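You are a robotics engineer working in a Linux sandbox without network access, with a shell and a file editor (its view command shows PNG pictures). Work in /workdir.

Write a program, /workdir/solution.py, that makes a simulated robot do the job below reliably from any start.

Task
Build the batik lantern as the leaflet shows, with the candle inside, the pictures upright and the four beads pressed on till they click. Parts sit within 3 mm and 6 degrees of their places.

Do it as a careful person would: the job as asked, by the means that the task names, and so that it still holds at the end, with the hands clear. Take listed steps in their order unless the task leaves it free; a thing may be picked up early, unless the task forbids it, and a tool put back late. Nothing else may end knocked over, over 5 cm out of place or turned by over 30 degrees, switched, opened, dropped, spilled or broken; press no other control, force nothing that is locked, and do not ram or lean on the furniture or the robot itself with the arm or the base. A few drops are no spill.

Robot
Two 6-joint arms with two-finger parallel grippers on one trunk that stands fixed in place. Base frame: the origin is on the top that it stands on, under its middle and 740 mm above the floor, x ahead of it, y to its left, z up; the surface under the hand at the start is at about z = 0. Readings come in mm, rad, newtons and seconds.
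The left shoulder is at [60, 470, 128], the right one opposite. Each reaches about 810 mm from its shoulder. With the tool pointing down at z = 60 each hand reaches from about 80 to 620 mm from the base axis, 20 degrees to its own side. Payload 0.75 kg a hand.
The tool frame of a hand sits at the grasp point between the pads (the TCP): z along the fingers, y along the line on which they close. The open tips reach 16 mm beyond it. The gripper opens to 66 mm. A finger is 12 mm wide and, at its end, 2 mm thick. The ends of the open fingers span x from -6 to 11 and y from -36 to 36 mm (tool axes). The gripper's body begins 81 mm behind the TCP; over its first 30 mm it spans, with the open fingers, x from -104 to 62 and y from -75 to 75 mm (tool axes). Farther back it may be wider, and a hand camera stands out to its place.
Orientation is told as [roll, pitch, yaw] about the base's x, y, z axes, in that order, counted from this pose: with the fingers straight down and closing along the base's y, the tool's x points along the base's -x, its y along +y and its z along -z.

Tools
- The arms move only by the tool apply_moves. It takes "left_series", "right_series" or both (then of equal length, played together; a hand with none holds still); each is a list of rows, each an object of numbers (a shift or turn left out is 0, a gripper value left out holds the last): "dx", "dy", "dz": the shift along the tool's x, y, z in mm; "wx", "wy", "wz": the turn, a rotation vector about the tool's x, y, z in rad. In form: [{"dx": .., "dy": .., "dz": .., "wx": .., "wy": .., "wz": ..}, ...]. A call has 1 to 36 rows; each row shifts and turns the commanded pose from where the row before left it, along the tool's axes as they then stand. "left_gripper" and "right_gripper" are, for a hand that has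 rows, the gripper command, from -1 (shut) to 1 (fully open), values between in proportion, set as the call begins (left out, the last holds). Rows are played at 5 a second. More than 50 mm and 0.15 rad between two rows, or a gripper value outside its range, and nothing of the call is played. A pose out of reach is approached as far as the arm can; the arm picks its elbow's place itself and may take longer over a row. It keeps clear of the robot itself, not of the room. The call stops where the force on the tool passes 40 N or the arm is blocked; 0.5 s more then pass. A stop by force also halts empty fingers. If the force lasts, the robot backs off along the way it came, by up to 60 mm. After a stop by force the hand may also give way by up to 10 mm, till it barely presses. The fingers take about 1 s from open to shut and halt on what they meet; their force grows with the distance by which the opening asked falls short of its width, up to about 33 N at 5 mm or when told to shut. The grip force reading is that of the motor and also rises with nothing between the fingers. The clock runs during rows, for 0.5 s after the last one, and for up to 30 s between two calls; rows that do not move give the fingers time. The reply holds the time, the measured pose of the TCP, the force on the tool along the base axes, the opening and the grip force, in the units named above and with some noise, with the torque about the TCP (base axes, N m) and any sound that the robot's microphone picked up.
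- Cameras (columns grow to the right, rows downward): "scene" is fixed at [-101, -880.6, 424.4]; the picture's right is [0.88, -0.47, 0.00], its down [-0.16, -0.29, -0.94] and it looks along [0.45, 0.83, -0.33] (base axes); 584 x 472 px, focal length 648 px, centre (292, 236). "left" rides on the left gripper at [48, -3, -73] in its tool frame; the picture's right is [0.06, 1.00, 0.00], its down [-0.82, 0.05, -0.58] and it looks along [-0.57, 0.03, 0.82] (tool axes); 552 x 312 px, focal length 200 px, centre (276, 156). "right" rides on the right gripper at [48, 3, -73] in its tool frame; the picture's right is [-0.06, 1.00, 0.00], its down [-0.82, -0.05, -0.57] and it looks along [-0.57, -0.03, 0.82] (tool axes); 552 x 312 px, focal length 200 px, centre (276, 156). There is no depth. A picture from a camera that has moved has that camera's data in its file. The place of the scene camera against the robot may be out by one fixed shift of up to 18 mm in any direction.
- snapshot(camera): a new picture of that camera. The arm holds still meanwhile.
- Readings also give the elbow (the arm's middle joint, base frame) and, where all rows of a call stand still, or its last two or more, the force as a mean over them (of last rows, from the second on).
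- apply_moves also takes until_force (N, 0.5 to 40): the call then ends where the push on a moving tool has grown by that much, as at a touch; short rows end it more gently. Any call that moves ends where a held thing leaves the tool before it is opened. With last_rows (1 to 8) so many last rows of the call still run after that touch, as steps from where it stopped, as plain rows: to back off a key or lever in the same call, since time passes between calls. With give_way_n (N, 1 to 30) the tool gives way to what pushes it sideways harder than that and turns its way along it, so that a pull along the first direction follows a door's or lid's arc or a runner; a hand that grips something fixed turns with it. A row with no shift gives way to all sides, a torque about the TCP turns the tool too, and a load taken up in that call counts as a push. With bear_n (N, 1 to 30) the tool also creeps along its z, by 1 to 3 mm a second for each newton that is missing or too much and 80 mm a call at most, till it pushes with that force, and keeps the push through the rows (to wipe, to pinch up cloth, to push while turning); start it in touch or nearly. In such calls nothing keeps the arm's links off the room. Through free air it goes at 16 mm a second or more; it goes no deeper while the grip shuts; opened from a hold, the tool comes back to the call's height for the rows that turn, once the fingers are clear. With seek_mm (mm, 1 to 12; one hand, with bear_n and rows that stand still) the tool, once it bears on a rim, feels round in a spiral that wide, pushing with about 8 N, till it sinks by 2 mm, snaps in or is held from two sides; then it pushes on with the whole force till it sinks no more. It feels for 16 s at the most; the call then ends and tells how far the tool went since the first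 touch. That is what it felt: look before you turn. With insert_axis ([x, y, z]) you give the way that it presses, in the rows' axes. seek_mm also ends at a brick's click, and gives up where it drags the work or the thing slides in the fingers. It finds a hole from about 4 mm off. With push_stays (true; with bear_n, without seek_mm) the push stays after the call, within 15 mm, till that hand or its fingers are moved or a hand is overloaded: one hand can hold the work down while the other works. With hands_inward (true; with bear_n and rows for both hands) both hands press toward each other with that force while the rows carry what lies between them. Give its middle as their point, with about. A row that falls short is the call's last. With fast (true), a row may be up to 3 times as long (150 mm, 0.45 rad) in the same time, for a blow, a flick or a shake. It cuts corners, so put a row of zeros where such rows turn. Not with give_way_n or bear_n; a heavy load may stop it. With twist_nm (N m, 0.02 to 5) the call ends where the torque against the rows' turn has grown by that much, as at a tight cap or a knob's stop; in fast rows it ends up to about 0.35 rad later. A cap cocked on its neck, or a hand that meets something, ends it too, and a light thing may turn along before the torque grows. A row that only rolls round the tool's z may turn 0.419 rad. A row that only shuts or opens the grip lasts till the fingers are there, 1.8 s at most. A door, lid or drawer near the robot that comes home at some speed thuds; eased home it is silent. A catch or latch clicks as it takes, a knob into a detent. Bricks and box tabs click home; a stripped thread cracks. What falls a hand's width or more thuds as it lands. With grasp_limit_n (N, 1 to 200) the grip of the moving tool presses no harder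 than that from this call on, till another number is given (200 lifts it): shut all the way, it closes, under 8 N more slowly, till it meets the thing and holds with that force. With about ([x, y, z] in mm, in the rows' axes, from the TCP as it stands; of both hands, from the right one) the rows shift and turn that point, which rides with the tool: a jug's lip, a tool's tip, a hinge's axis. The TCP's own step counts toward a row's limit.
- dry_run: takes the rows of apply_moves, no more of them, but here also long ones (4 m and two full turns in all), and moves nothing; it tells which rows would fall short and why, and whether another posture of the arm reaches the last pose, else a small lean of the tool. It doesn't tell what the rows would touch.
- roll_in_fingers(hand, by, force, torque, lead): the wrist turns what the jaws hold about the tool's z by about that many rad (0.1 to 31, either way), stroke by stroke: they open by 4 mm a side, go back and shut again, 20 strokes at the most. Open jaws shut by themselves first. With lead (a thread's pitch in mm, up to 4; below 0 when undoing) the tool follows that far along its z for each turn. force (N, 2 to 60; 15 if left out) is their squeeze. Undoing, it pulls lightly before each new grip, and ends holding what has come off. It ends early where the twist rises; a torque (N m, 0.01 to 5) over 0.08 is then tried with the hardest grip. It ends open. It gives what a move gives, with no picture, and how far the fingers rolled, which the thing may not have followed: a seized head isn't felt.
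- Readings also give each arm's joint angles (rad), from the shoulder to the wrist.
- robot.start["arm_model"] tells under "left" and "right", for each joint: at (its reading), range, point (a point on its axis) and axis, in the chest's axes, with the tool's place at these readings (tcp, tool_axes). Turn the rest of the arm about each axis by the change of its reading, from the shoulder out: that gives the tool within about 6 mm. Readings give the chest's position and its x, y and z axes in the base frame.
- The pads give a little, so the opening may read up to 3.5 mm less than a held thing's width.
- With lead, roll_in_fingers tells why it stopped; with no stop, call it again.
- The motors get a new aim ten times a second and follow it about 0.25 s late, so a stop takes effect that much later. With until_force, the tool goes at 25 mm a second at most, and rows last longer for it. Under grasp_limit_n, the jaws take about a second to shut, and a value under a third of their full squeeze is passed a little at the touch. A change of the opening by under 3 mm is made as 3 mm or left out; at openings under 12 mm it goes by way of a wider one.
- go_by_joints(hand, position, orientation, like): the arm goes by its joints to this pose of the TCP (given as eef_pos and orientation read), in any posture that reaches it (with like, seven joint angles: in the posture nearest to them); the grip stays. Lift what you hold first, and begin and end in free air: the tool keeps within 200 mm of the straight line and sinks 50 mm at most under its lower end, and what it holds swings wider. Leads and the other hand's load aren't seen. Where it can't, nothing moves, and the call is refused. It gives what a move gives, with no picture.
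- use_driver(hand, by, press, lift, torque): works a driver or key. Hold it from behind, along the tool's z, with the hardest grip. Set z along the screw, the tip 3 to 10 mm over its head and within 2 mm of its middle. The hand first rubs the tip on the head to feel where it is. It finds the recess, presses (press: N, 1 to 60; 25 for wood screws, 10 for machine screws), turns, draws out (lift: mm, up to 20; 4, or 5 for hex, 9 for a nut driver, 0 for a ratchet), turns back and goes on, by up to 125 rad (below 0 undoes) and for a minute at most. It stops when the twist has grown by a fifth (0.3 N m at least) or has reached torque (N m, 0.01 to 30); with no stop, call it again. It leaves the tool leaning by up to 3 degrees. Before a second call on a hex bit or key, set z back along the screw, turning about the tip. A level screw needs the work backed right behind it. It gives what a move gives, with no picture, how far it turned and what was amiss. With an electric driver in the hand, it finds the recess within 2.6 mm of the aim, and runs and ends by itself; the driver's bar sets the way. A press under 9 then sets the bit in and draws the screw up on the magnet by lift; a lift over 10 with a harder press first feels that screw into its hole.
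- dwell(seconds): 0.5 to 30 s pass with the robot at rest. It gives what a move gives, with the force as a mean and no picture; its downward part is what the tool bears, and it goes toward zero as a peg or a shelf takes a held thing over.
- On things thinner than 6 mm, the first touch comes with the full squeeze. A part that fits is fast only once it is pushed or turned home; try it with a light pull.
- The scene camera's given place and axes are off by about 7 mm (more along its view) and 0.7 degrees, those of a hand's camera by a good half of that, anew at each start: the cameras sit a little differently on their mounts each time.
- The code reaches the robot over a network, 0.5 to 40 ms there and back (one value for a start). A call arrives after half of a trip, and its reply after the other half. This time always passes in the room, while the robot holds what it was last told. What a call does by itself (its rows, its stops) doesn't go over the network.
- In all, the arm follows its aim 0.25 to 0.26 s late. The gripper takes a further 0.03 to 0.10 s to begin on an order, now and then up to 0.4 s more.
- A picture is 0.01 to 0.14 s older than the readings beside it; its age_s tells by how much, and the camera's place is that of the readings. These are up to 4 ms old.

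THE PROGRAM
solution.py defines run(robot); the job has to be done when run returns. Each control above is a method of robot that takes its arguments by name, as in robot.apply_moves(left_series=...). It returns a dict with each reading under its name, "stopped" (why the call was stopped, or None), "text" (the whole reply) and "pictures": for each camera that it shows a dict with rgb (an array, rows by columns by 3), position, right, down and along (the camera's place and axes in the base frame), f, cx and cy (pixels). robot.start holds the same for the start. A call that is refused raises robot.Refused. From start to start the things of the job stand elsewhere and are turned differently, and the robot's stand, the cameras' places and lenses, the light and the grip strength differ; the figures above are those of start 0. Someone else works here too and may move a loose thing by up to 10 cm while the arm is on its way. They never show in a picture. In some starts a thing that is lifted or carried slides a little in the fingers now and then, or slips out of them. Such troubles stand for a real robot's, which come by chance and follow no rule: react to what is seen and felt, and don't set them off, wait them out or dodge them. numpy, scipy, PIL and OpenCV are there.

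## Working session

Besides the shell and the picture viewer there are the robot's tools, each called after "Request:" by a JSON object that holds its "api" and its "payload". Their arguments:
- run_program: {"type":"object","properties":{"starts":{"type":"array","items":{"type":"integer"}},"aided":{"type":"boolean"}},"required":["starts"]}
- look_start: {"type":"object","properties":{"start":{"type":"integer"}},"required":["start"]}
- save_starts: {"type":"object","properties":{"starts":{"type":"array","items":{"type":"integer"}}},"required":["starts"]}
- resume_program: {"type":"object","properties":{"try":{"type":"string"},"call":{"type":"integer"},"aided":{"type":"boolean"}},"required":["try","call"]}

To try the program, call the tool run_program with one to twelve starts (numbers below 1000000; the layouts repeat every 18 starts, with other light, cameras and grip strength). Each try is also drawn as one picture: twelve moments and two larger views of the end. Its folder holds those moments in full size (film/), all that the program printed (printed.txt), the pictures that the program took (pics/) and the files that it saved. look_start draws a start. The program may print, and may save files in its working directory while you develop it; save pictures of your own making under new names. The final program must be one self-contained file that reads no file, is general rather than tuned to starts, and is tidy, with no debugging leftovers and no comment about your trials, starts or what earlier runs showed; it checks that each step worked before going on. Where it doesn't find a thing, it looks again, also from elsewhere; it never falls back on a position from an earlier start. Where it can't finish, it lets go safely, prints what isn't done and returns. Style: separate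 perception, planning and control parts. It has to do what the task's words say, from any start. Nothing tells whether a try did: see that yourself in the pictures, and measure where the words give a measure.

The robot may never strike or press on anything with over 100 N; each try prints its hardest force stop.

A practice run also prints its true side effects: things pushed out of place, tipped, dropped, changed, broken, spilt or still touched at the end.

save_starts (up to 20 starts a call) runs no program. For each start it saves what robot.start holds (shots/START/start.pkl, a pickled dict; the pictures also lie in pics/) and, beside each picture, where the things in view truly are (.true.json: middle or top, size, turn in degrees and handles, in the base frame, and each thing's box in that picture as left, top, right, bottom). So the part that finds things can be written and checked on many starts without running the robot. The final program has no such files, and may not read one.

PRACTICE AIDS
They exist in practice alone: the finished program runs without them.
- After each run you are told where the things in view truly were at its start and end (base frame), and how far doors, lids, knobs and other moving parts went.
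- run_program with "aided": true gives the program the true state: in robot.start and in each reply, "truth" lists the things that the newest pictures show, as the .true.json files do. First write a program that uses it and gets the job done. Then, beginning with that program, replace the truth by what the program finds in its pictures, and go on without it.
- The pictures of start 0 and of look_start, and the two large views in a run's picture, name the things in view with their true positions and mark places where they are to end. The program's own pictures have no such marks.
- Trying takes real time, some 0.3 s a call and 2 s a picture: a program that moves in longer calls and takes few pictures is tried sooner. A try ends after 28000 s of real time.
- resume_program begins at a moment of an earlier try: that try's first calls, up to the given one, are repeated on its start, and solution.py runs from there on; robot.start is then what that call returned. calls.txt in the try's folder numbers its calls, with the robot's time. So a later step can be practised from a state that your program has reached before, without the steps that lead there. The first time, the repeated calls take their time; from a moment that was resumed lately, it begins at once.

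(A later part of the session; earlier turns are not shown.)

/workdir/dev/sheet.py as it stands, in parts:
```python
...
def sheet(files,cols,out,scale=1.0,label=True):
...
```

View /workdir/v/a.png

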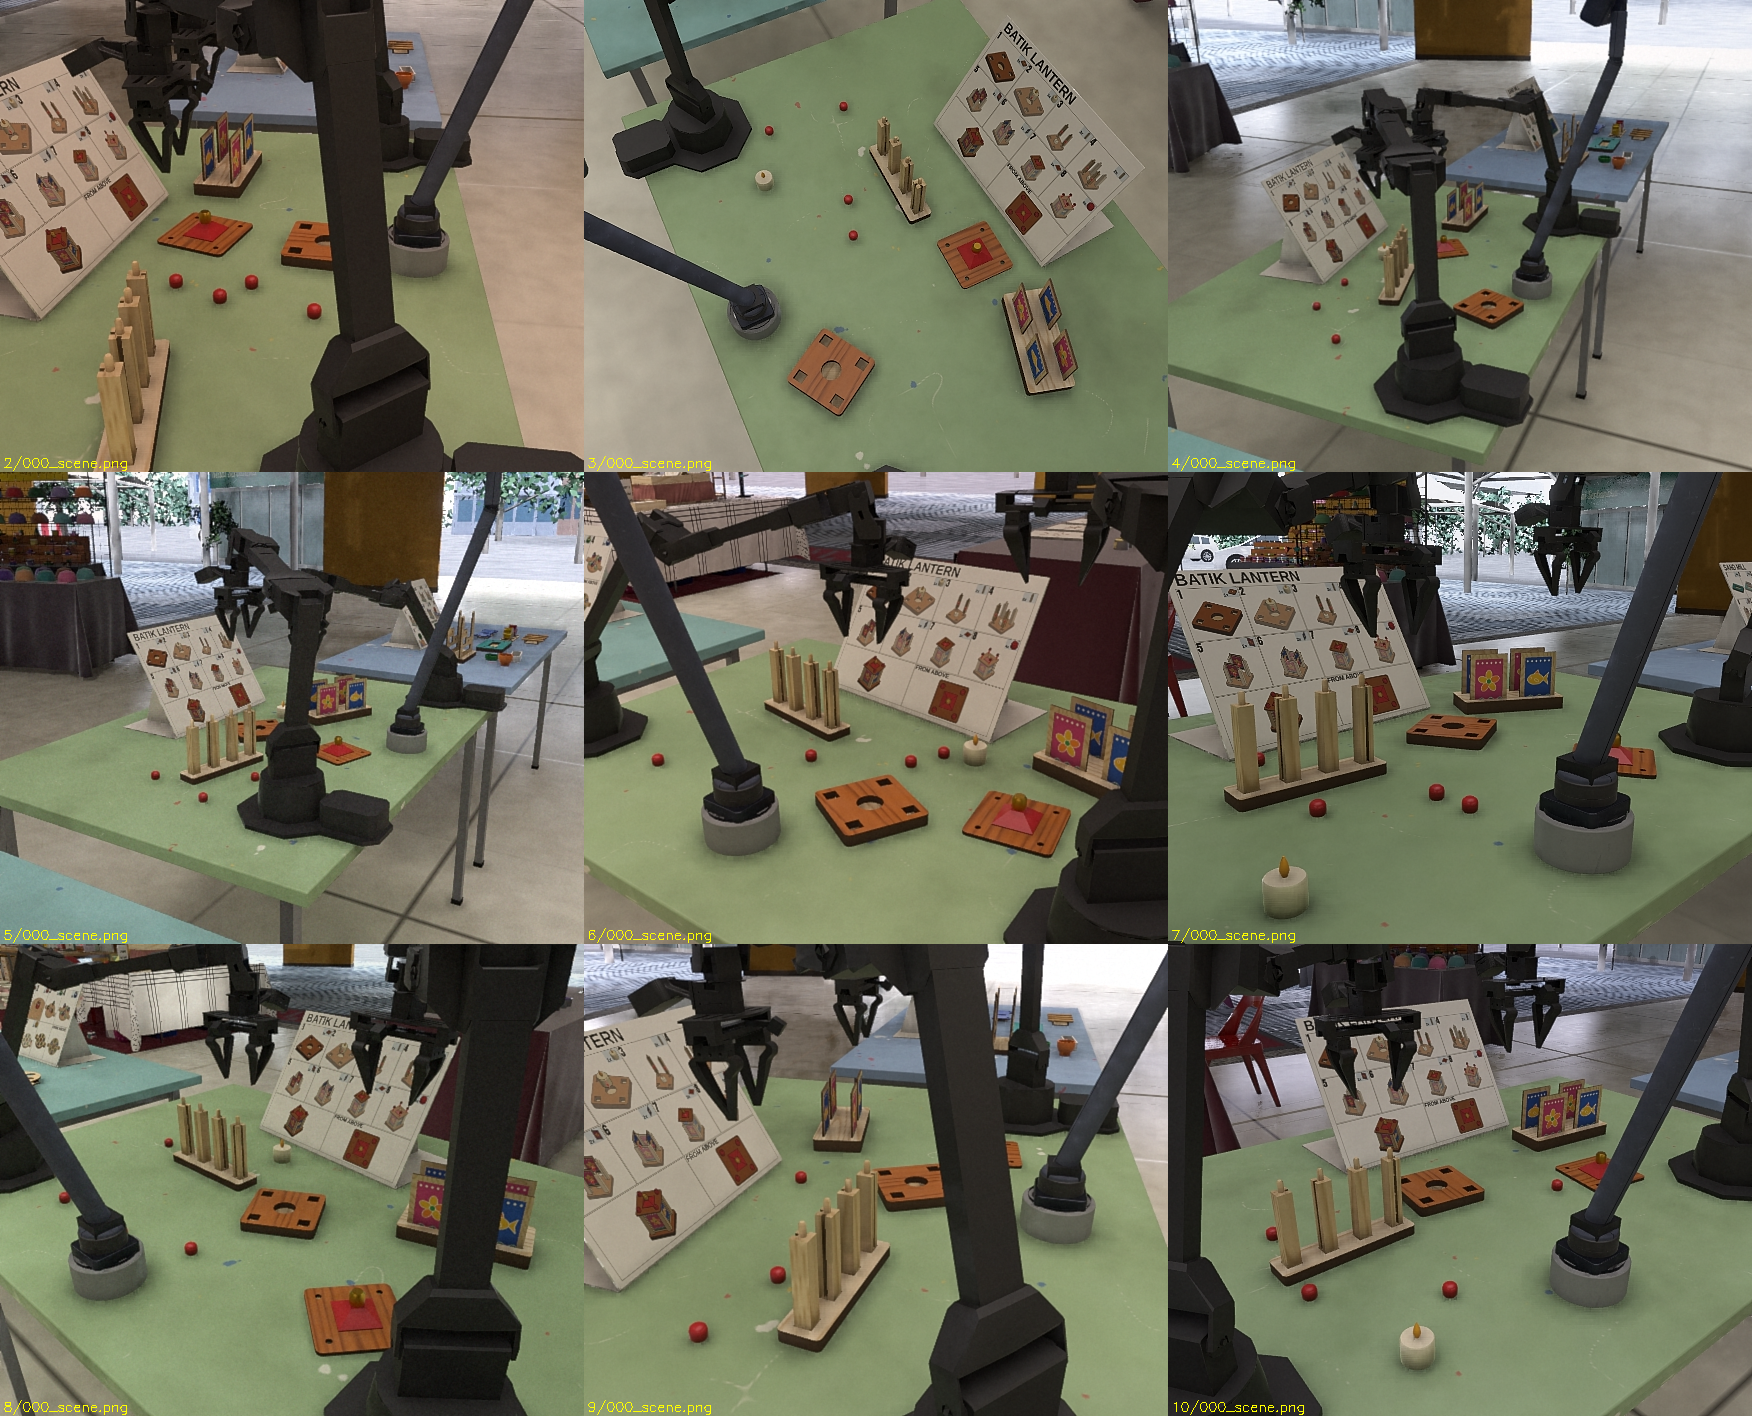

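View /workdir/v/b.png

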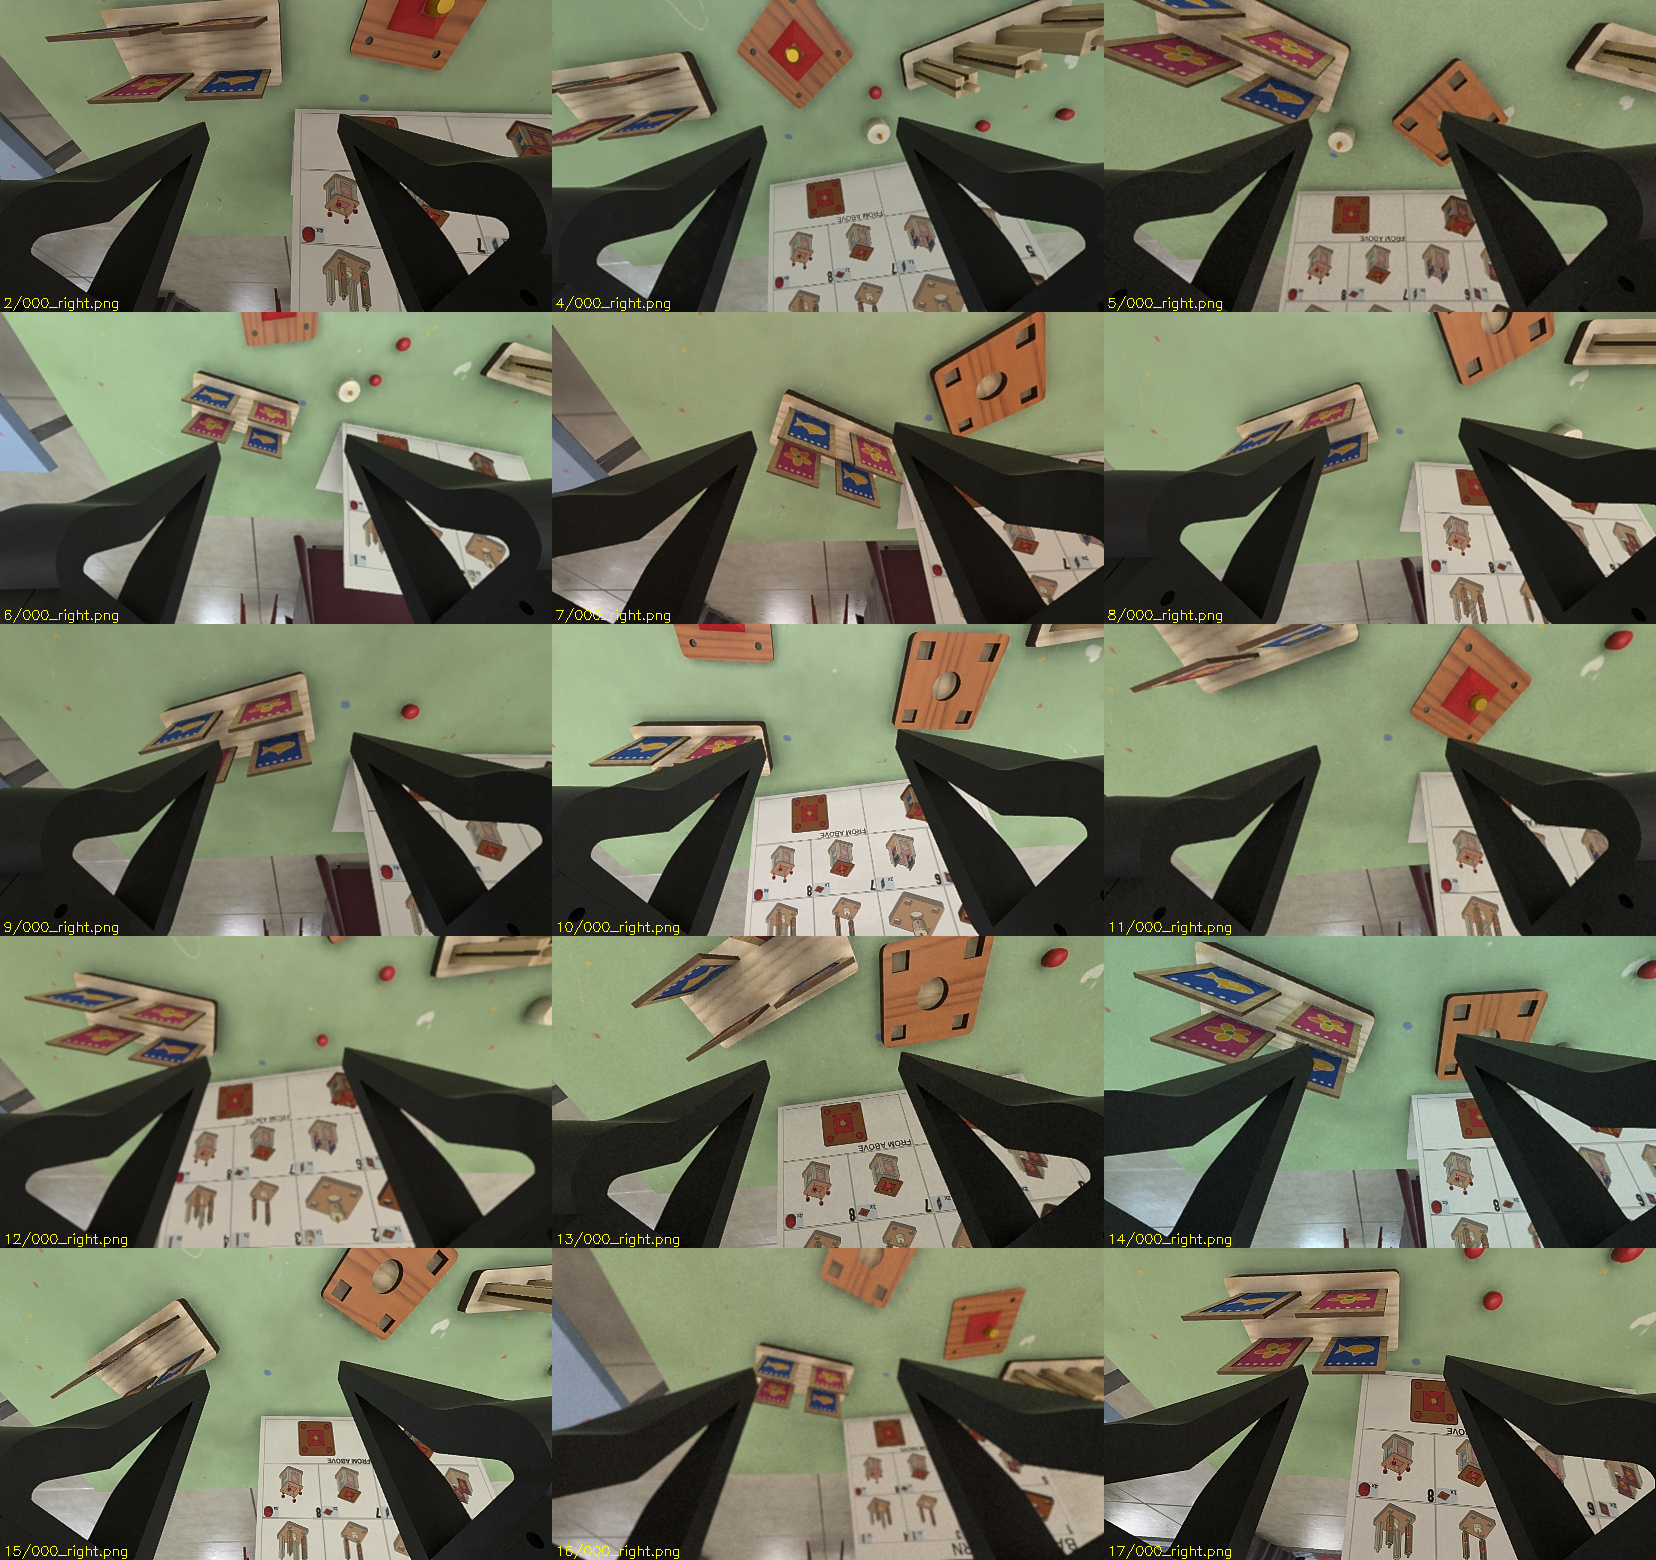

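```bash
cd /workdir; cat > dev/xlib.py <<'E'
import numpy as np, pickle, time, os
from scipy.spatial.transform import Rotation as Rot
R0=np.diag([-1.,1,-1])
def ori2R(o): return Rot.from_euler('xyz',o).as_matrix()@R0
def R2ori(R): return Rot.from_matrix(R@R0.T).as_euler('xyz')
def Rz(a): return Rot.from_euler('z',a).as_matrix()
class Log:
    def __init__(s,robot):
        s.r=robot; s.items=[('start',{},robot.start)]; s.last=robot.start
    def call(s,name,**k):
        t=time.time()
        r=getattr(s.r,name)(**k)
        s.items.append((name,k,r))
        if 'left_eef_pos' in r: s.last=r
        s.dt=time.time()-t
        return r
    def pose(s,h): return np.array(s.last[h+'_eef_pos']),ori2R(s.last[h+'_orientation'])
    def save(s,n='log.pkl'): pickle.dump(s.items,open(n,'wb'))
def rows_between(p0,R0_,p1,R1,step=40,astep=0.12,n=None):
    rv=Rot.from_matrix(R0_.T@R1).as_rotvec()
    n=n or int(max(1,np.ceil(np.linalg.norm(p1-p0)/step),np.ceil(np.linalg.norm(rv)/astep)))
    out=[];R=R0_
    for i in range(n):
        d=R.T@(p1-p0)/n; w=rv/n
        out.append(dict(dx=d[0],dy=d[1],dz=d[2],wx=w[0],wy=w[1],wz=w[2]))
        R=R@Rot.from_rotvec(w).as_matrix()
    return [{k:float(v) for k,v in r.items()} for r in out]
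E
cat > solution.py <<'E'
import sys,os
sys.path.insert(0,'/workdir/dev')
import numpy as np
from xlib import *
def run(robot):
    print(os.getcwd(), [m for m in dir(robot) if m[0]!='_'])
    L=Log(robot)
    print(robot.start.get('truth'))
    cmd={h:L.pose(h) for h in('left','right')}
    def go(h,p,o,**k):
        p=np.array(p,float);R=ori2R(o)
        rows=rows_between(*cmd[h],p,R)
        r=L.call('apply_moves',**{h+'_series':rows},**k)
        cmd[h]=(p,R)
        print(h,p,o,'->',r[h+'_eef_pos'],r[h+'_orientation'],r[h+'_contact_force'],r['clock'],r['stopped'],list(r['pictures']),round(L.dt,2))
        return r
    r=go('right',[300,-300,300],[0,0,0])
    print(r['text'])
    print({k:v for k,v in r.items() if k not in('pictures','text')})
    r=go('left',[380,110,330],[0,-0.35,0])
    r=L.call('dwell',seconds=1);print(r['text'])
    r=L.call('snapshot',camera='left');print(r['text'],L.dt, list(r))
    for z,x in((290,430),(220,410)):
        for y in(150,50,-50,-130):
            go('left',[x,y,z],[0,-0.35,0])
    L.save()
E
```

```text
(no output)
```

Request:
{"api": "run_program", "payload": {"starts": [2], "aided": true}}

```text
start 2: the program ran to its end; ended at 14 s after 12 calls; force stops 0; side effects: none; picture: runs/003_start2/film.png
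truly, at the start (base frame, mm): lantern base middle [137.0, -17.0, 9.0], turned -5.0 degrees; grooved post middle [293.0, 454.0, 72.0], turned -78.0 degrees; grooved post middle [304.0, 400.0, 72.0], turned 12.0 degrees; grooved post middle [316.0, 346.0, 72.0], turned -78.0 degrees; grooved post middle [327.0, 293.0, 72.0], turned -168.0 degrees; flower pane middle [331.0, -247.0, 58.0], turned -93.0 degrees; flower pane middle [380.0, -350.0, 58.0], turned -93.0 degrees; fish pane middle [326.0, -347.0, 58.0], turned -93.0 degrees; fish pane middle [385.0, -250.0, 58.0], turned -93.0 degrees; lantern roof middle [340.0, -42.0, 22.0], turned -106.0 degrees; corner bead middle [271.0, 150.0, 9.0], turned 67.0 degrees; corner bead middle [343.0, 119.0, 9.0], turned -51.0 degrees; corner bead middle [138.0, 169.0, 9.0], turned -148.0 degrees; corner bead middle [234.0, 108.0, 9.0], turned -35.0 degrees; pane rack middle [356.0, -299.0, 12.0], turned -93.0 degrees; leaflet middle [566.0, 13.0, 133.0], turned -96.0 degrees
truly, at the end (base frame, mm): lantern base middle [137.0, -17.0, 9.0], turned -5.0 degrees; battery candle middle [62.0, 114.0, 25.0], turned 145.0 degrees; grooved post middle [293.0, 454.0, 72.0], turned -78.0 degrees; grooved post middle [304.0, 400.0, 72.0], turned 12.0 degrees; grooved post middle [316.0, 346.0, 72.0], turned -78.0 degrees; grooved post middle [327.0, 293.0, 72.0], turned -168.0 degrees; flower pane middle [331.0, -247.0, 58.0], turned -93.0 degrees; flower pane middle [380.0, -350.0, 58.0], turned -93.0 degrees; fish pane middle [326.0, -347.0, 58.0], turned -93.0 degrees; fish pane middle [385.0, -250.0, 58.0], turned -93.0 degrees; lantern roof middle [340.0, -42.0, 22.0], turned -106.0 degrees; corner bead middle [271.0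, 150.0, 9.0], turned 67.0 degrees; corner bead middle [343.0, 119.0, 9.0], turned -51.0 degrees; corner bead middle [138.0, 169.0, 9.0], turned -148.0 degrees; corner bead middle [234.0, 108.0, 9.0], turned -35.0 degrees; leaflet middle [566.0, 13.0, 133.0], turned -96.0 degrees
z': [0.0, 18.0]}, {'name': 'corner bead', 'centre': [138.0, 169.0, 9.0], 'size': [20.0, 20.0, 18.0], 'yaw': -148.0, 'tilt': 0, 'foot_top_z': [0.0, 18.0]}, {'name': 'corner bead', 'centre': [234.0, 108.0, 9.0], 'size': [20.0, 20.0, 18.0], 'yaw': -35.0, 'tilt': 0, 'foot_top_z': [0.0, 18.0]}, {'name': 'pane rack', 'centre': [356.0, -299.0, 12.0], 'size': [200.0, 90.0, 24.0], 'yaw': -93.0, 'tilt': 0, 'foot_top_z': [0.0, 24.0]}, {'name': 'leaflet', 'centre': [566.0, 13.0, 133.0], 'size': [420.0, 193.0, 265.0], 'yaw': -96.0, 'tilt': 0, 'foot_top_z': [0.0, 265.0]}]}
left [380. 110. 330.] [0, -0.35, 0] -> [377.3, 111.4, 333.2] [-0.004, -0.351, 0.002] [-3.0, 4.0, -1.8] 2.9 None [] 0.87
clock: 4.4
left_eef_pos: [377.3, 111.2, 333.0]
left_orientation: [-0.004, -0.351, 0.002]
left_contact_force: [-1.6, 1.4, -1.3]
left_mean force: [-1.46, 1.49, -0.31]
left_ft_torque: [0.08, 0.08, 0.04]
left_opening: 66.0
left_grasp_force: 0.1
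left_joint angles: [0.963, 0.394, 0.0, 0.698, -0.293, 1.833, 0.857]
left_elbow: [157.2, 330.0, 382.2]
right_eef_pos: [300.4, -298.4, 297.6]
right_orientation: [-0.002, 0.004, -0.005]
right_contact_force: [2.6, 3.3, 2.1]
right_mean force: [3.68, 3.7, 2.52]
right_ft_torque: [0.12, -0.09, -0.02]
right_opening: 66.0
right_grasp_force: 0.0
right_joint angles: [0.62, -0.185, 0.0, 1.543, 0.002, 1.789, 0.623]
right_elbow: [63.0, -467.9, 433.9]
chest position: [0.1, 0.0, 128.0]
chest axes: [[1.0, 0.0, 0.0], [0.0, 1.0, 0.0], [0.0, 0.0, 1.0]]
taken 0.6999351978302002 ['stopped', 'text', 'taken', 'truth', 'pictures']
left [430. 150. 290.] [0, -0.35, 0] -> [431.6, 145.5, 279.8] [0.017, -0.33, -0.004] [8.0, -8.6, 4.7] 5.4 None [] 0.59
left [430.  50. 290.] [0, -0.35, 0] -> [429.6, 80.3, 293.8] [-0.008, -0.349, 0.007] [-3.2, 4.2, -2.0] 6.6 None [] 1.02
left [430. -50. 290.] [0, -0.35, 0] -> [429.0, 79.3, 293.2] [-0.009, -0.349, 0.005] [-2.0, 4.8, -2.0] 7.3 None [] 0.42
left [ 430. -130.  290.] [0, -0.35, 0] -> [428.2, 78.0, 292.5] [-0.007, -0.349, 0.003] [-2.2, 2.6, -0.8] 8.2 None [] 0.48
left [410. 150. 220.] [0, -0.35, 0] -> [411.1, 358.4, 212.5] [-0.005, -0.33, 0.002] [4.8, -2.2, 3.0] 10.5 None [] 1.22
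left [410.  50. 220.] [0, -0.35, 0] -> [407.1, 265.9, 218.3] [-0.014, -0.347, 0.005] [-4.9, 4.1, -2.8] 11.7 None [] 0.76
left [410. -50. 220.] [0, -0.35, 0] -> [405.8, 164.8, 220.2] [-0.009, -0.347, 0.002] [-4.6, 4.9, -3.0] 12.8 None [] 0.59
left [ 410. -130.  220.] [0, -0.35, 0] -> [404.0, 84.6, 219.8] [-0.007, -0.347, 0.0] [-4.6, 7.4, -5.2] 13.7 None [] 0.66
```

```bash
cd /workdir; ls runs/003_start2 runs/003_start2/*/ .; cut -c1-600 runs/003_start2/printed.txt | head -40; cat runs/003_start2/calls.txt; python3 - <<'E'
import pickle,glob
f=glob.glob('runs/003_start2/**/log.pkl',recursive=True);print(f)
L=pickle.load(open(f[0],'rb'))
for i in (5,6,7): print(L[i][2]['text'][:1500],'\n')
E
```

```text
.:
dev
pics
runs
shots
solution.py
start0
v

runs/003_start2:
calls.txt
film
film.png
log.pkl
pics
printed.txt
solution.py

runs/003_start2/film/:
00_0s.png
01_0s.png
02_5s.png
03_5s.png
04_5s.png
05_5s.png
06_10s.png
07_10s.png
08_10s.png
09_10s.png
10_14s.png
11_14s.png

runs/003_start2/pics/:
000_left.json
000_left.png
000_right.json
000_right.png
000_scene.json
000_scene.png
004_left.json
004_left.png
/workdir/runs/003_start2 ['Refused', 'start']
[{'name': 'lantern base', 'centre': [137.0, -17.0, 9.0], 'size': [124.0, 124.0, 18.0], 'yaw': -5.0, 'tilt': 0, 'foot_top_z': [0.0, 18.0]}, {'name': 'grooved post', 'centre': [293.0, 454.0, 72.0], 'size': [20.0, 20.0, 132.0], 'yaw': -78.0, 'tilt': 0, 'foot_top_z': [6.0, 139.0]}, {'name': 'grooved post', 'centre': [304.0, 400.0, 72.0], 'size': [20.0, 20.0, 132.0], 'yaw': 12.0, 'tilt': 0, 'foot_top_z': [6.0, 139.0]}, {'name': 'grooved post', 'centre': [316.0, 346.0, 72.0], 'size': [20.0, 20.0, 132.0], 'yaw': -78.0, 'tilt': 0, 'foot_top_z': [6.0, 139.0]}, {'name': 'grooved post', 'centre': [327.0,
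right [ 300. -300.  300.] [0, 0, 0] -> [301.2, -296.8, 297.9] [0.002, 0.0, -0.004] [3.5, 2.9, 3.6] 1.4 None [] 0.78
clock: 1.4
left_eef_pos: [324.6, 142.4, 214.6]
left_orientation: [0.01, 0.007, -0.002]
left_contact_force: [-0.8, 0.6, 0.0]
left_ft_torque: [0.0, -0.04, 0.03]
left_opening: 66.0
left_grasp_force: 0.1
left_joint angles: [0.892, 0.22, 0.0, 1.328, 0.0, 1.606, 0.888]
left_elbow: [138.1, 373.8, 408.0]
right_eef_pos: [301.2, -296.8, 297.9]
right_orientation: [0.002, 0.0, -0.004]
right_contact_force: [3.5, 2.9, 3.6]
right_ft_torque: [0.13, -0.1, -0.02]
right_opening: 66.0
right_grasp_force: 0.0
right_joint angles: [0.621, -0.183, 0.0, 1.539, 0.002, 1.785, 0.625]
right_elbow: [63.0, -467.9, 433.9]
right joints allow a turn about the tool's z of: [2.443, -3.665]
chest position: [0.1, 0.0, 128.0]
chest axes: [[1.0, 0.0, 0.0], [0.0, 1.0, 0.0], [0.0, 0.0, 1.0]]
{'stopped': None, 'clock': 1.4, 'left_eef_pos': [324.6, 142.4, 214.6], 'left_orientation': [0.01, 0.007, -0.002], 'left_contact_force': [-0.8, 0.6, 0.0], 'left_ft_torque': [0.0, -0.04, 0.03], 'left_opening': 66.0, 'left_grasp_force': 0.1, 'left_joint angles': [0.892, 0.22, 0.0, 1.328, 0.0, 1.606, 0.888], 'left_elbow': [138.1, 373.8, 408.0], 'right_eef_pos': [301.2, -296.8, 297.9], 'right_orientation': [0.002, 0.0, -0.004], 'right_contact_force': [3.5, 2.9, 3.6], 'right_ft_torque': [0.13, -0.1, -0.02], 'right_opening': 66.0, 'right_grasp_force': 0.0, 'right_joint angles': [0.621, -0.183, 0.0, 1
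left [380. 110. 330.] [0, -0.35, 0] -> [377.3, 111.4, 333.2] [-0.004, -0.351, 0.002] [-3.0, 4.0, -1.8] 2.9 None [] 0.87
clock: 4.4
left_eef_pos: [377.3, 111.2, 333.0]
left_orientation: [-0.004, -0.351, 0.002]
left_contact_force: [-1.6, 1.4, -1.3]
left_mean force: [-1.46, 1.49, -0.31]
left_ft_torque: [0.08, 0.08, 0.04]
left_opening: 66.0
left_grasp_force: 0.1
left_joint angles: [0.963, 0.394, 0.0, 0.698, -0.293, 1.833, 0.857]
left_elbow: [157.2, 330.0, 382.2]
right_eef_pos: [300.4, -298.4, 297.6]
right_orientation: [-0.002, 0.004, -0.005]
right_contact_force: [2.6, 3.3, 2.1]
right_mean force: [3.68, 3.7, 2.52]
right_ft_torque: [0.12, -0.09, -0.02]
1 1.4 s apply_moves
2 2.9 s apply_moves
3 4.4 s dwell
4 4.5 s snapshot
5 5.4 s apply_moves
6 6.6 s apply_moves
7 7.3 s apply_moves
8 8.2 s apply_moves
9 10.5 s apply_moves
10 11.7 s apply_moves
11 12.8 s apply_moves
12 13.7 s apply_moves
['runs/003_start2/log.pkl']
clock: 5.4
left_eef_pos: [431.6, 145.5, 279.8]
left_orientation: [0.017, -0.33, -0.004]
left_contact_force: [8.0, -8.6, 4.7]
left_ft_torque: [0.07, 0.06, 0.06]
left_opening: 66.0
left_grasp_force: 0.1
left_joint angles: [0.817, 0.354, 0.0, 0.944, -0.25, 1.623, 0.777]
left_elbow: [169.9, 353.0, 388.9]
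right_eef_pos: [300.3, -298.5, 297.6]
right_orientation: [-0.002, 0.004, -0.005]
right_contact_force: [3.3, 3.2, 2.0]
right_ft_torque: [0.12, -0.04, -0.01]
right_opening: 66.0
right_grasp_force: 0.0
right_joint angles: [0.62, -0.187, 0.0, 1.543, 0.002, 1.789, 0.623]
right_elbow: [62.2, -467.9, 434.0]
left joints allow a turn about the tool's z of: [3.84, -2.269]
chest position: [0.1, 0.0, 128.0]
chest axes: [[1.0, 0.0, 0.0], [0.0, 1.0, 0.0], [0.0, 0.0, 1.0]] 

clock: 6.6
left_eef_pos: [429.6, 80.3, 293.8]
left_orientation: [-0.008, -0.349, 0.007]
left_contact_force: [-3.2, 4.2, -2.0]
left_ft_torque: [-0.09, -0.05, 0.01]
left_opening: 66.0
left_grasp_force: 0.0
left_joint angles: [0.911, 0.717, 0.0, 0.265, -0.286, 1.922, 0.784]
left_elbow: [208.1, 278.9, 315.1]
left hand out of reach, approached as far as the arm can: row 3 (row 3: the arm is stretched; short by 29.0 mm and 0.0 rad)
right_eef_pos: [300.1, -298.5, 297.5]
right_orientation: [-0.002, 0.004, -0.005]
right_contact_force: [3.0, 2.4, 2.2]
right_ft_torque: [0.11, -0.07, -0.02]
right_opening: 66.0
right_grasp_force: 0.0
right_joint angles: [0.62, -0.187, 0.0, 1.545, 0.002, 1.789, 0.623]
right_elbow: [62.2, -467.9, 434.0]
left joints allow a turn about the tool's z of: [3.84, -2.269]
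chest position: [0.1, 0.0, 128.0]
chest axes: [[1.0, 0.0, 0.0], [0.0, 1.0, 0.0], [0.0, 0.0, 1.0]] 

clock: 7.3
left_eef_pos: [429.0, 79.3, 293.2]
left_orientation: [-0.009, -0.349, 0.005]
left_contact_force: [-2.0, 4.8, -2.0]
left_ft_torque: [-0.1, -0.07, 0.01]
left_opening: 66.0
left_grasp_force: 0.0
left_joint angles: [0.913, 0.723, 0.0, 0.255, -0.288, 1.925, 0.784]
left_elbow: [209.0, 276.9, 312.8]
left hand out of reach, approached as far as the arm can: row 1 (row 1: the arm is stretched; short by 34.0 mm and 0.0 rad)
right_eef_pos: [300.1, -298.6, 297.5]
right_orientation: [-0.002, 0.004, -0.005]
right_contact_force: [4.0, 2.9, 1.4]
right_ft_torque: [0.08, -0.12, -0.01]
right_opening: 66.0
right_grasp_force: 0.1
right_joint angles: [0.62, -0.187, 0.0, 1.545, 0.002, 1.789, 0.623]
right_elbow: [62.2, -467.9, 434.0]
left joints allow a turn about the tool's z of: [3.84, -2.269]
chest position: [0.1, 0.0, 128.0]
chest axes: [[1.0, 0.0, 0.0], [0.0, 1.0, 0.0], [0.0, 0.0, 1.0]] 
```

View /workdir/runs/003_start2/film.png

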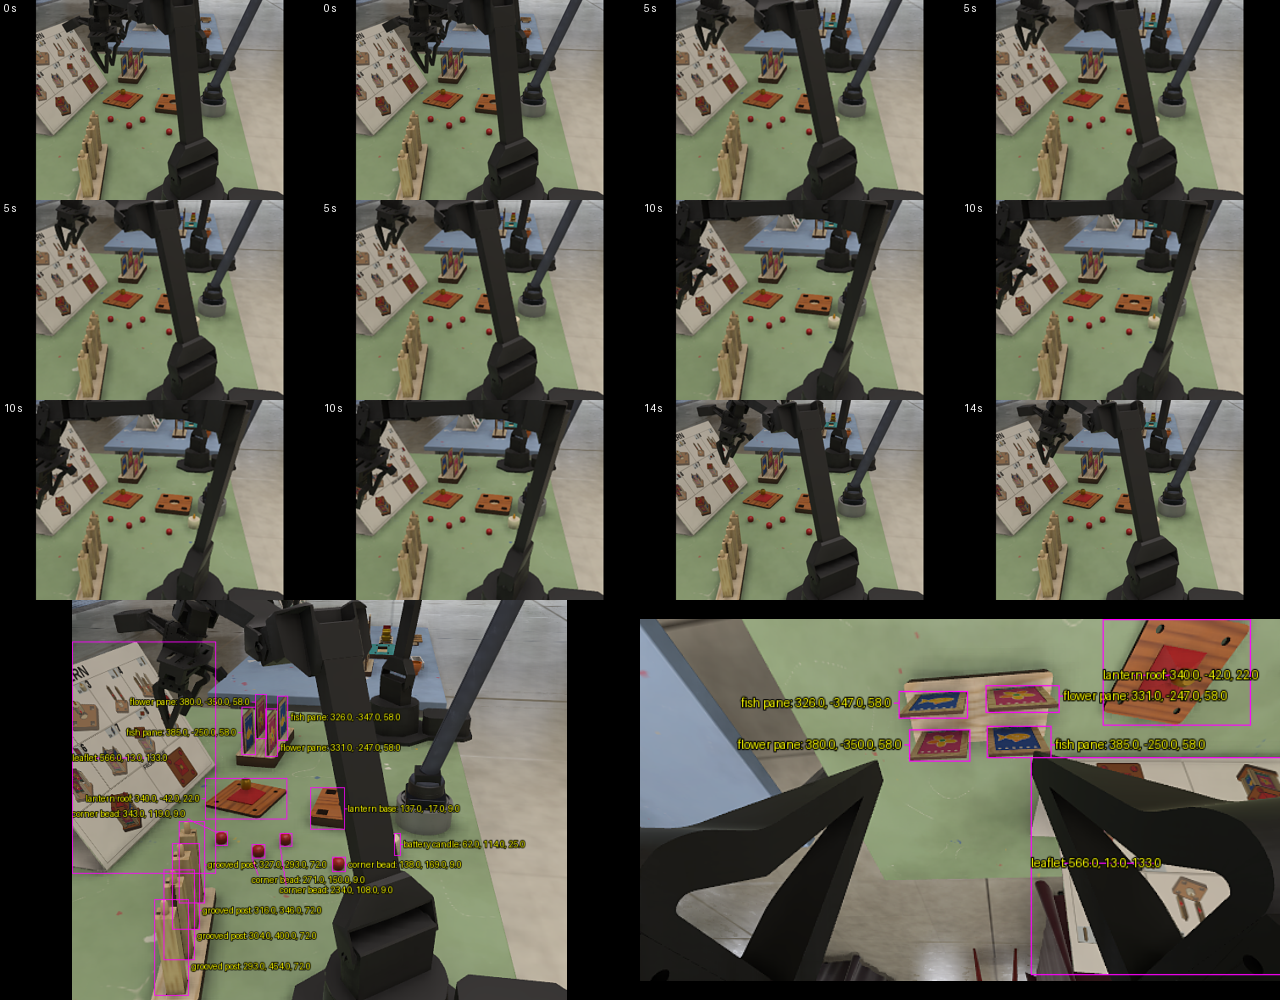

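```bash
cd /workdir; cat >> dev/xlib.py <<'E'

class Kin:
    IDX=[0,1,3,4,5,6]
    def __init__(s,start,h):
        m=start['arm_model'][h]; I=s.IDX
        c=np.array(start['chest position']);A=np.array(start['chest axes']).T
        s.at=np.array(m['at'])[I];s.rng=np.array(m['range'])[I]
        s.pt=np.array(m['point'])[I]@A.T+c;s.ax=np.array(m['axis'])[I]@A.T
        s.ax/=np.linalg.norm(s.ax,axis=1)[:,None]
        s.p0=A@np.array(m['tcp'])+c;s.R0=Rot.from_matrix(A@np.array(m['tool_axes']).T).as_matrix()
    def fk(s,q,jac=False):
        R=np.eye(3);t=np.zeros(3);ax=[];pt=[]
        for a,p,d in zip(s.ax,s.pt,np.asarray(q)-s.at):
            ax.append(R@a);pt.append(R@p+t)
            Rj=Rot.from_rotvec(a*d).as_matrix()
            t=t+R@(p-Rj@p);R=R@Rj
        P=R@s.p0+t;RR=R@s.R0
        if not jac:return P,RR
        ax=np.array(ax);pt=np.array(pt)
        return P,RR,np.vstack([np.cross(ax,P-pt).T,ax.T])
    def ik(s,p,R,q):
        q=np.array(q,float)
        for i in range(60):
            P,RR,J=s.fk(q,True)
            e=np.r_[p-P,200*Rot.from_matrix(R@RR.T).as_rotvec()];J[3:]*=200
            if np.linalg.norm(e)<1e-3:return q,True
            d=np.linalg.solve(J.T@J+1*np.eye(6),J.T@e)
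            q=q+d*min(1,0.3/np.abs(d).max())
            q[2]=max(q[2],0.04)
        return q,False
CAMP={'left':np.array([48,-3,-73.]),'right':np.array([48,3,-73.])}
def look_pose(h,cam,target,up):
    """tool pose that puts camera at cam, looking at target; 'up' = direction of picture-up"""
    a=np.array(target,float)-cam;a/=np.linalg.norm(a)
    d=-(np.array(up,float)-a*np.dot(up,a));d/=np.linalg.norm(d);r=np.cross(d,a)
    sg=1 if h=='left' else -1
    C=Rot.from_matrix(np.array([[.06*sg,1,0],[-.82,.05*sg,-.575],[-.57,.03*sg,.82]]).T).as_matrix()
    R=np.array([r,d,a]).T@C.T
    return np.array(cam)-R@CAMP[h],R
E
python3 - <<'E'
import sys;sys.path.insert(0,'dev')
from xlib import *
L=pickle.load(open('runs/003_start2/log.pkl','rb'))
for h in('left','right'):
    K=Kin(L[0][2],h)
    for n,k,r in L:
        if h+'_eef_pos' in r:
            q=np.array(r[h+'_joint angles'])[K.IDX];P,R=K.fk(q)
            print(h,np.round(P-r[h+'_eef_pos'],2),np.round(Rot.from_matrix(R@ori2R(r[h+'_orientation']).T).as_rotvec(),4))
E
cat > solution.py <<'E'
import sys,os
sys.path.insert(0,'/workdir/dev')
import numpy as np
from xlib import *
def run(robot):
    L=Log(robot)
    cmd={h:L.pose(h) for h in('left','right')}
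    K={h:Kin(robot.start,h) for h in cmd}
    def go(h,p,R,snap=True,**k):
        p=np.array(p,float)
        q,ok=K[h].ik(p,R,np.array(L.last[h+'_joint angles'])[Kin.IDX])
        if not ok or q[2]<0.3: print('unreachable',h,p,q);return
        rows=rows_between(*cmd[h],p,R)
        r=L.call('apply_moves',**{h+'_series':rows+[{}]},**k)
        cmd[h]=(p,R)
        print(len(L.items),h,p.round(),'->',r[h+'_eef_pos'],r['stopped'],'reach' in r['text'],q.round(2))
        if snap:L.call('snapshot',camera=h)
        return r
    go('right',[300,-330,300],ori2R([0,0,0]),False,right_gripper=1)
    a=np.radians(-6);n=Rz(a)@np.array([-0.94,0,0.34]);u=Rz(a)@np.array([0.34,0,0.94]);w=Rz(a)@np.array([0,1,0])
    o=np.array([470,23,0.])
    def leaf(h,ys,hs):
        for hh in hs:
          for y in ys:
            t=o+u*hh+w*y
            cam=t+n*135+np.array([0,0,25])
            p,R=look_pose(h,cam,t+u*20,[0,0,-1])
            go(h,p,R)
          ys=ys[::-1]
    leaf('left',[150,50],[200,130])
    go('left',[250,300,330],ori2R([0,0,0]),False)
    go('right',[300,-150,300],ori2R([0,0,0]),False)
    leaf('right',[-150,-50],[200,130])
    go('right',[300,-200,300],ori2R([0,0,0]),False)
    L.save()
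E
```

```text
left [-0.03 -0.07  0.35] [-0.0003 -0.     -0.0013]
left [-0.03 -0.17  0.35] [-0.0003 -0.     -0.0013]
left [ 0.11  0.08 -0.04] [0.0006 0.0017 0.001 ]
left [ 0.23  0.12 -0.31] [0.0015 0.0023 0.001 ]
left [0.51 0.32 0.94] [-0.001  -0.001   0.0025]
left [-0.07 -0.17  0.1 ] [-0.001   0.0006 -0.001 ]
left [ 0.33 -0.17  0.35] [-0.0003 -0.001   0.0012]
left [0.22 0.04 0.  ] [0.001  0.0002 0.0004]
left [0.48 0.25 0.66] [ 0.     -0.0026  0.0001]
left [ 0.23  0.16 -0.24] [ 0.0001 -0.0003  0.0011]
left [-0.12 -0.51  0.58] [-0.0016 -0.0029 -0.0001]
left [ 0.17 -0.3  -0.44] [ 0.0018 -0.0004 -0.0006]
right [ 0.43 -0.34  0.44] [ 0.0016  0.0005 -0.0009]
right [ 0.39 -0.05  0.11] [-0.0001 -0.0002 -0.0004]
right [-0.21  0.03 -0.26] [-0.0016  0.0007 -0.0004]
right [-0.01  0.33 -0.16] [0.0004 0.0007 0.0016]
right [-0.19  0.23  0.43] [ 0.0016 -0.0009  0.0016]
right [-0.21  0.07 -0.06] [0.0004 0.0007 0.0016]
right [-0.21  0.17 -0.06] [0.0004 0.0007 0.0016]
right [-0.11  0.27 -0.06] [ 0.0004 -0.0003  0.0016]
right [-0.16  0.29 -0.05] [ 0.0004 -0.0003  0.0016]
right [-0.38  0.16 -0.05] [-0.0008  0.0013  0.0016]
right [ 0.06 -0.12 -0.25] [-0.0008  0.0013 -0.0004]
right [ 0.06 -0.02 -0.25] [-0.0008  0.0013 -0.0004]
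```

Request:
{"api": "run_program", "payload": {"starts": [2]}}

```text
start 2: the program ran to its end; ended at 19 s after 18 calls; force stops 0; side effects: none; picture: runs/004_start2/film.png
truly, at the start (base frame, mm): lantern base middle [137.0, -17.0, 9.0], turned -5.0 degrees; grooved post middle [293.0, 454.0, 72.0], turned -78.0 degrees; grooved post middle [304.0, 400.0, 72.0], turned 12.0 degrees; grooved post middle [316.0, 346.0, 72.0], turned -78.0 degrees; grooved post middle [327.0, 293.0, 72.0], turned -168.0 degrees; flower pane middle [331.0, -247.0, 58.0], turned -93.0 degrees; flower pane middle [380.0, -350.0, 58.0], turned -93.0 degrees; fish pane middle [326.0, -347.0, 58.0], turned -93.0 degrees; fish pane middle [385.0, -250.0, 58.0], turned -93.0 degrees; lantern roof middle [340.0, -42.0, 22.0], turned -106.0 degrees; corner bead middle [271.0, 150.0, 9.0], turned 67.0 degrees; corner bead middle [343.0, 119.0, 9.0], turned -51.0 degrees; corner bead middle [138.0, 169.0, 9.0], turned -148.0 degrees; corner bead middle [234.0, 108.0, 9.0], turned -35.0 degrees; pane rack middle [356.0, -299.0, 12.0], turned -93.0 degrees; leaflet middle [566.0, 13.0, 133.0], turned -96.0 degrees
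truly, at the end (base frame, mm): lantern base middle [137.0, -17.0, 9.0], turned -5.0 degrees; battery candle middle [62.0, 114.0, 25.0], turned 145.0 degrees; grooved post middle [293.0, 454.0, 72.0], turned -78.0 degrees; grooved post middle [304.0, 400.0, 72.0], turned 12.0 degrees; grooved post middle [316.0, 346.0, 72.0], turned -78.0 degrees; grooved post middle [327.0, 293.0, 72.0], turned -168.0 degrees; flower pane middle [331.0, -247.0, 58.0], turned -93.0 degrees; flower pane middle [380.0, -350.0, 58.0], turned -93.0 degrees; fish pane middle [326.0, -347.0, 58.0], turned -93.0 degrees; fish pane middle [385.0, -250.0, 58.0], turned -93.0 degrees; lantern roof middle [340.0, -42.0, 22.0], turned -106.0 degrees; corner bead middle [271.0, 150.0, 9.0], turned 67.0 degrees; corner bead middle [343.0, 119.0, 9.0], turned -51.0 degrees; corner bead middle [138.0, 169.0, 9.0], turned -148.0 degrees; corner bead middle [234.0, 108.0, 9.0], turned -35.0 degrees; pane rack middle [356.0, -299.0, 12.0], turned -93.0 degrees
2 right [ 300. -330.  300.] -> [302.2, -328.3, 299.2] None False [ 0.53 -0.24  1.59  0.    1.79  0.53]
3 left [507. 170. 225.] -> [502.2, 171.0, 226.3] None False [ 0.71  0.29  1.3  -0.37  1.07  0.64]
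5 left [497.  71. 225.] -> [494.7, 72.7, 226.5] None False [ 0.87  0.56  0.88 -0.42  1.28  0.74]
7 left [473.  73. 159.] -> [473.9, 73.9, 141.6] None False [ 0.91  0.49  1.22 -0.48  1.05  0.9 ]
9 left [484. 173. 159.] -> [482.3, 169.7, 147.8] None False [ 0.74  0.26  1.57 -0.45  0.87  0.79]
11 left [250. 300. 330.] -> [249.3, 300.6, 324.4] None False [ 0.73 -0.29  1.53  0.    1.9   0.73]
12 right [ 300. -150.  300.] -> [298.7, -152.1, 302.4] None False [0.93 0.18 1.09 0.   1.87 0.93]
13 right [ 476. -129.  225.] -> [473.8, -126.6, 231.0] None False [ 0.86  0.38  1.17 -0.5   1.27  0.98]
unreachable right [486.29453038 -29.29350594 224.98609648] [ 0.96173756  1.00733628  0.04       -0.5131969   1.75698056  0.82254856]
15 right [463. -27. 159.] -> [461.4, -28.1, 162.5] None False [ 1.    0.71  0.83 -0.54  1.35  1.1 ]
17 right [ 452. -126.  159.] -> [447.9, -122.7, 146.3] None False [ 0.9   0.36  1.43 -0.56  1.09  1.14]
19 right [ 300. -200.  300.] -> [299.7, -198.4, 290.2] None False [0.84 0.04 1.28 0.   1.82 0.84]
```

```bash
cd /workdir; python3 - <<'E'
import cv2,glob,sys
sys.path.insert(0,'dev');from sheet import sheet
fs=sorted(glob.glob('runs/004_start2/pics/0*_*.png'))[3:]
print(fs)
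sheet([cv2.rotate(cv2.imread(f),cv2.ROTATE_180) for f in fs],2,'v/a.png',1.7)
E
```

```text
['runs/004_start2/pics/003_left.png', 'runs/004_start2/pics/006_left.png', 'runs/004_start2/pics/008_left.png', 'runs/004_start2/pics/010_left.png', 'runs/004_start2/pics/015_right.png', 'runs/004_start2/pics/017_right.png', 'runs/004_start2/pics/019_right.png']
```

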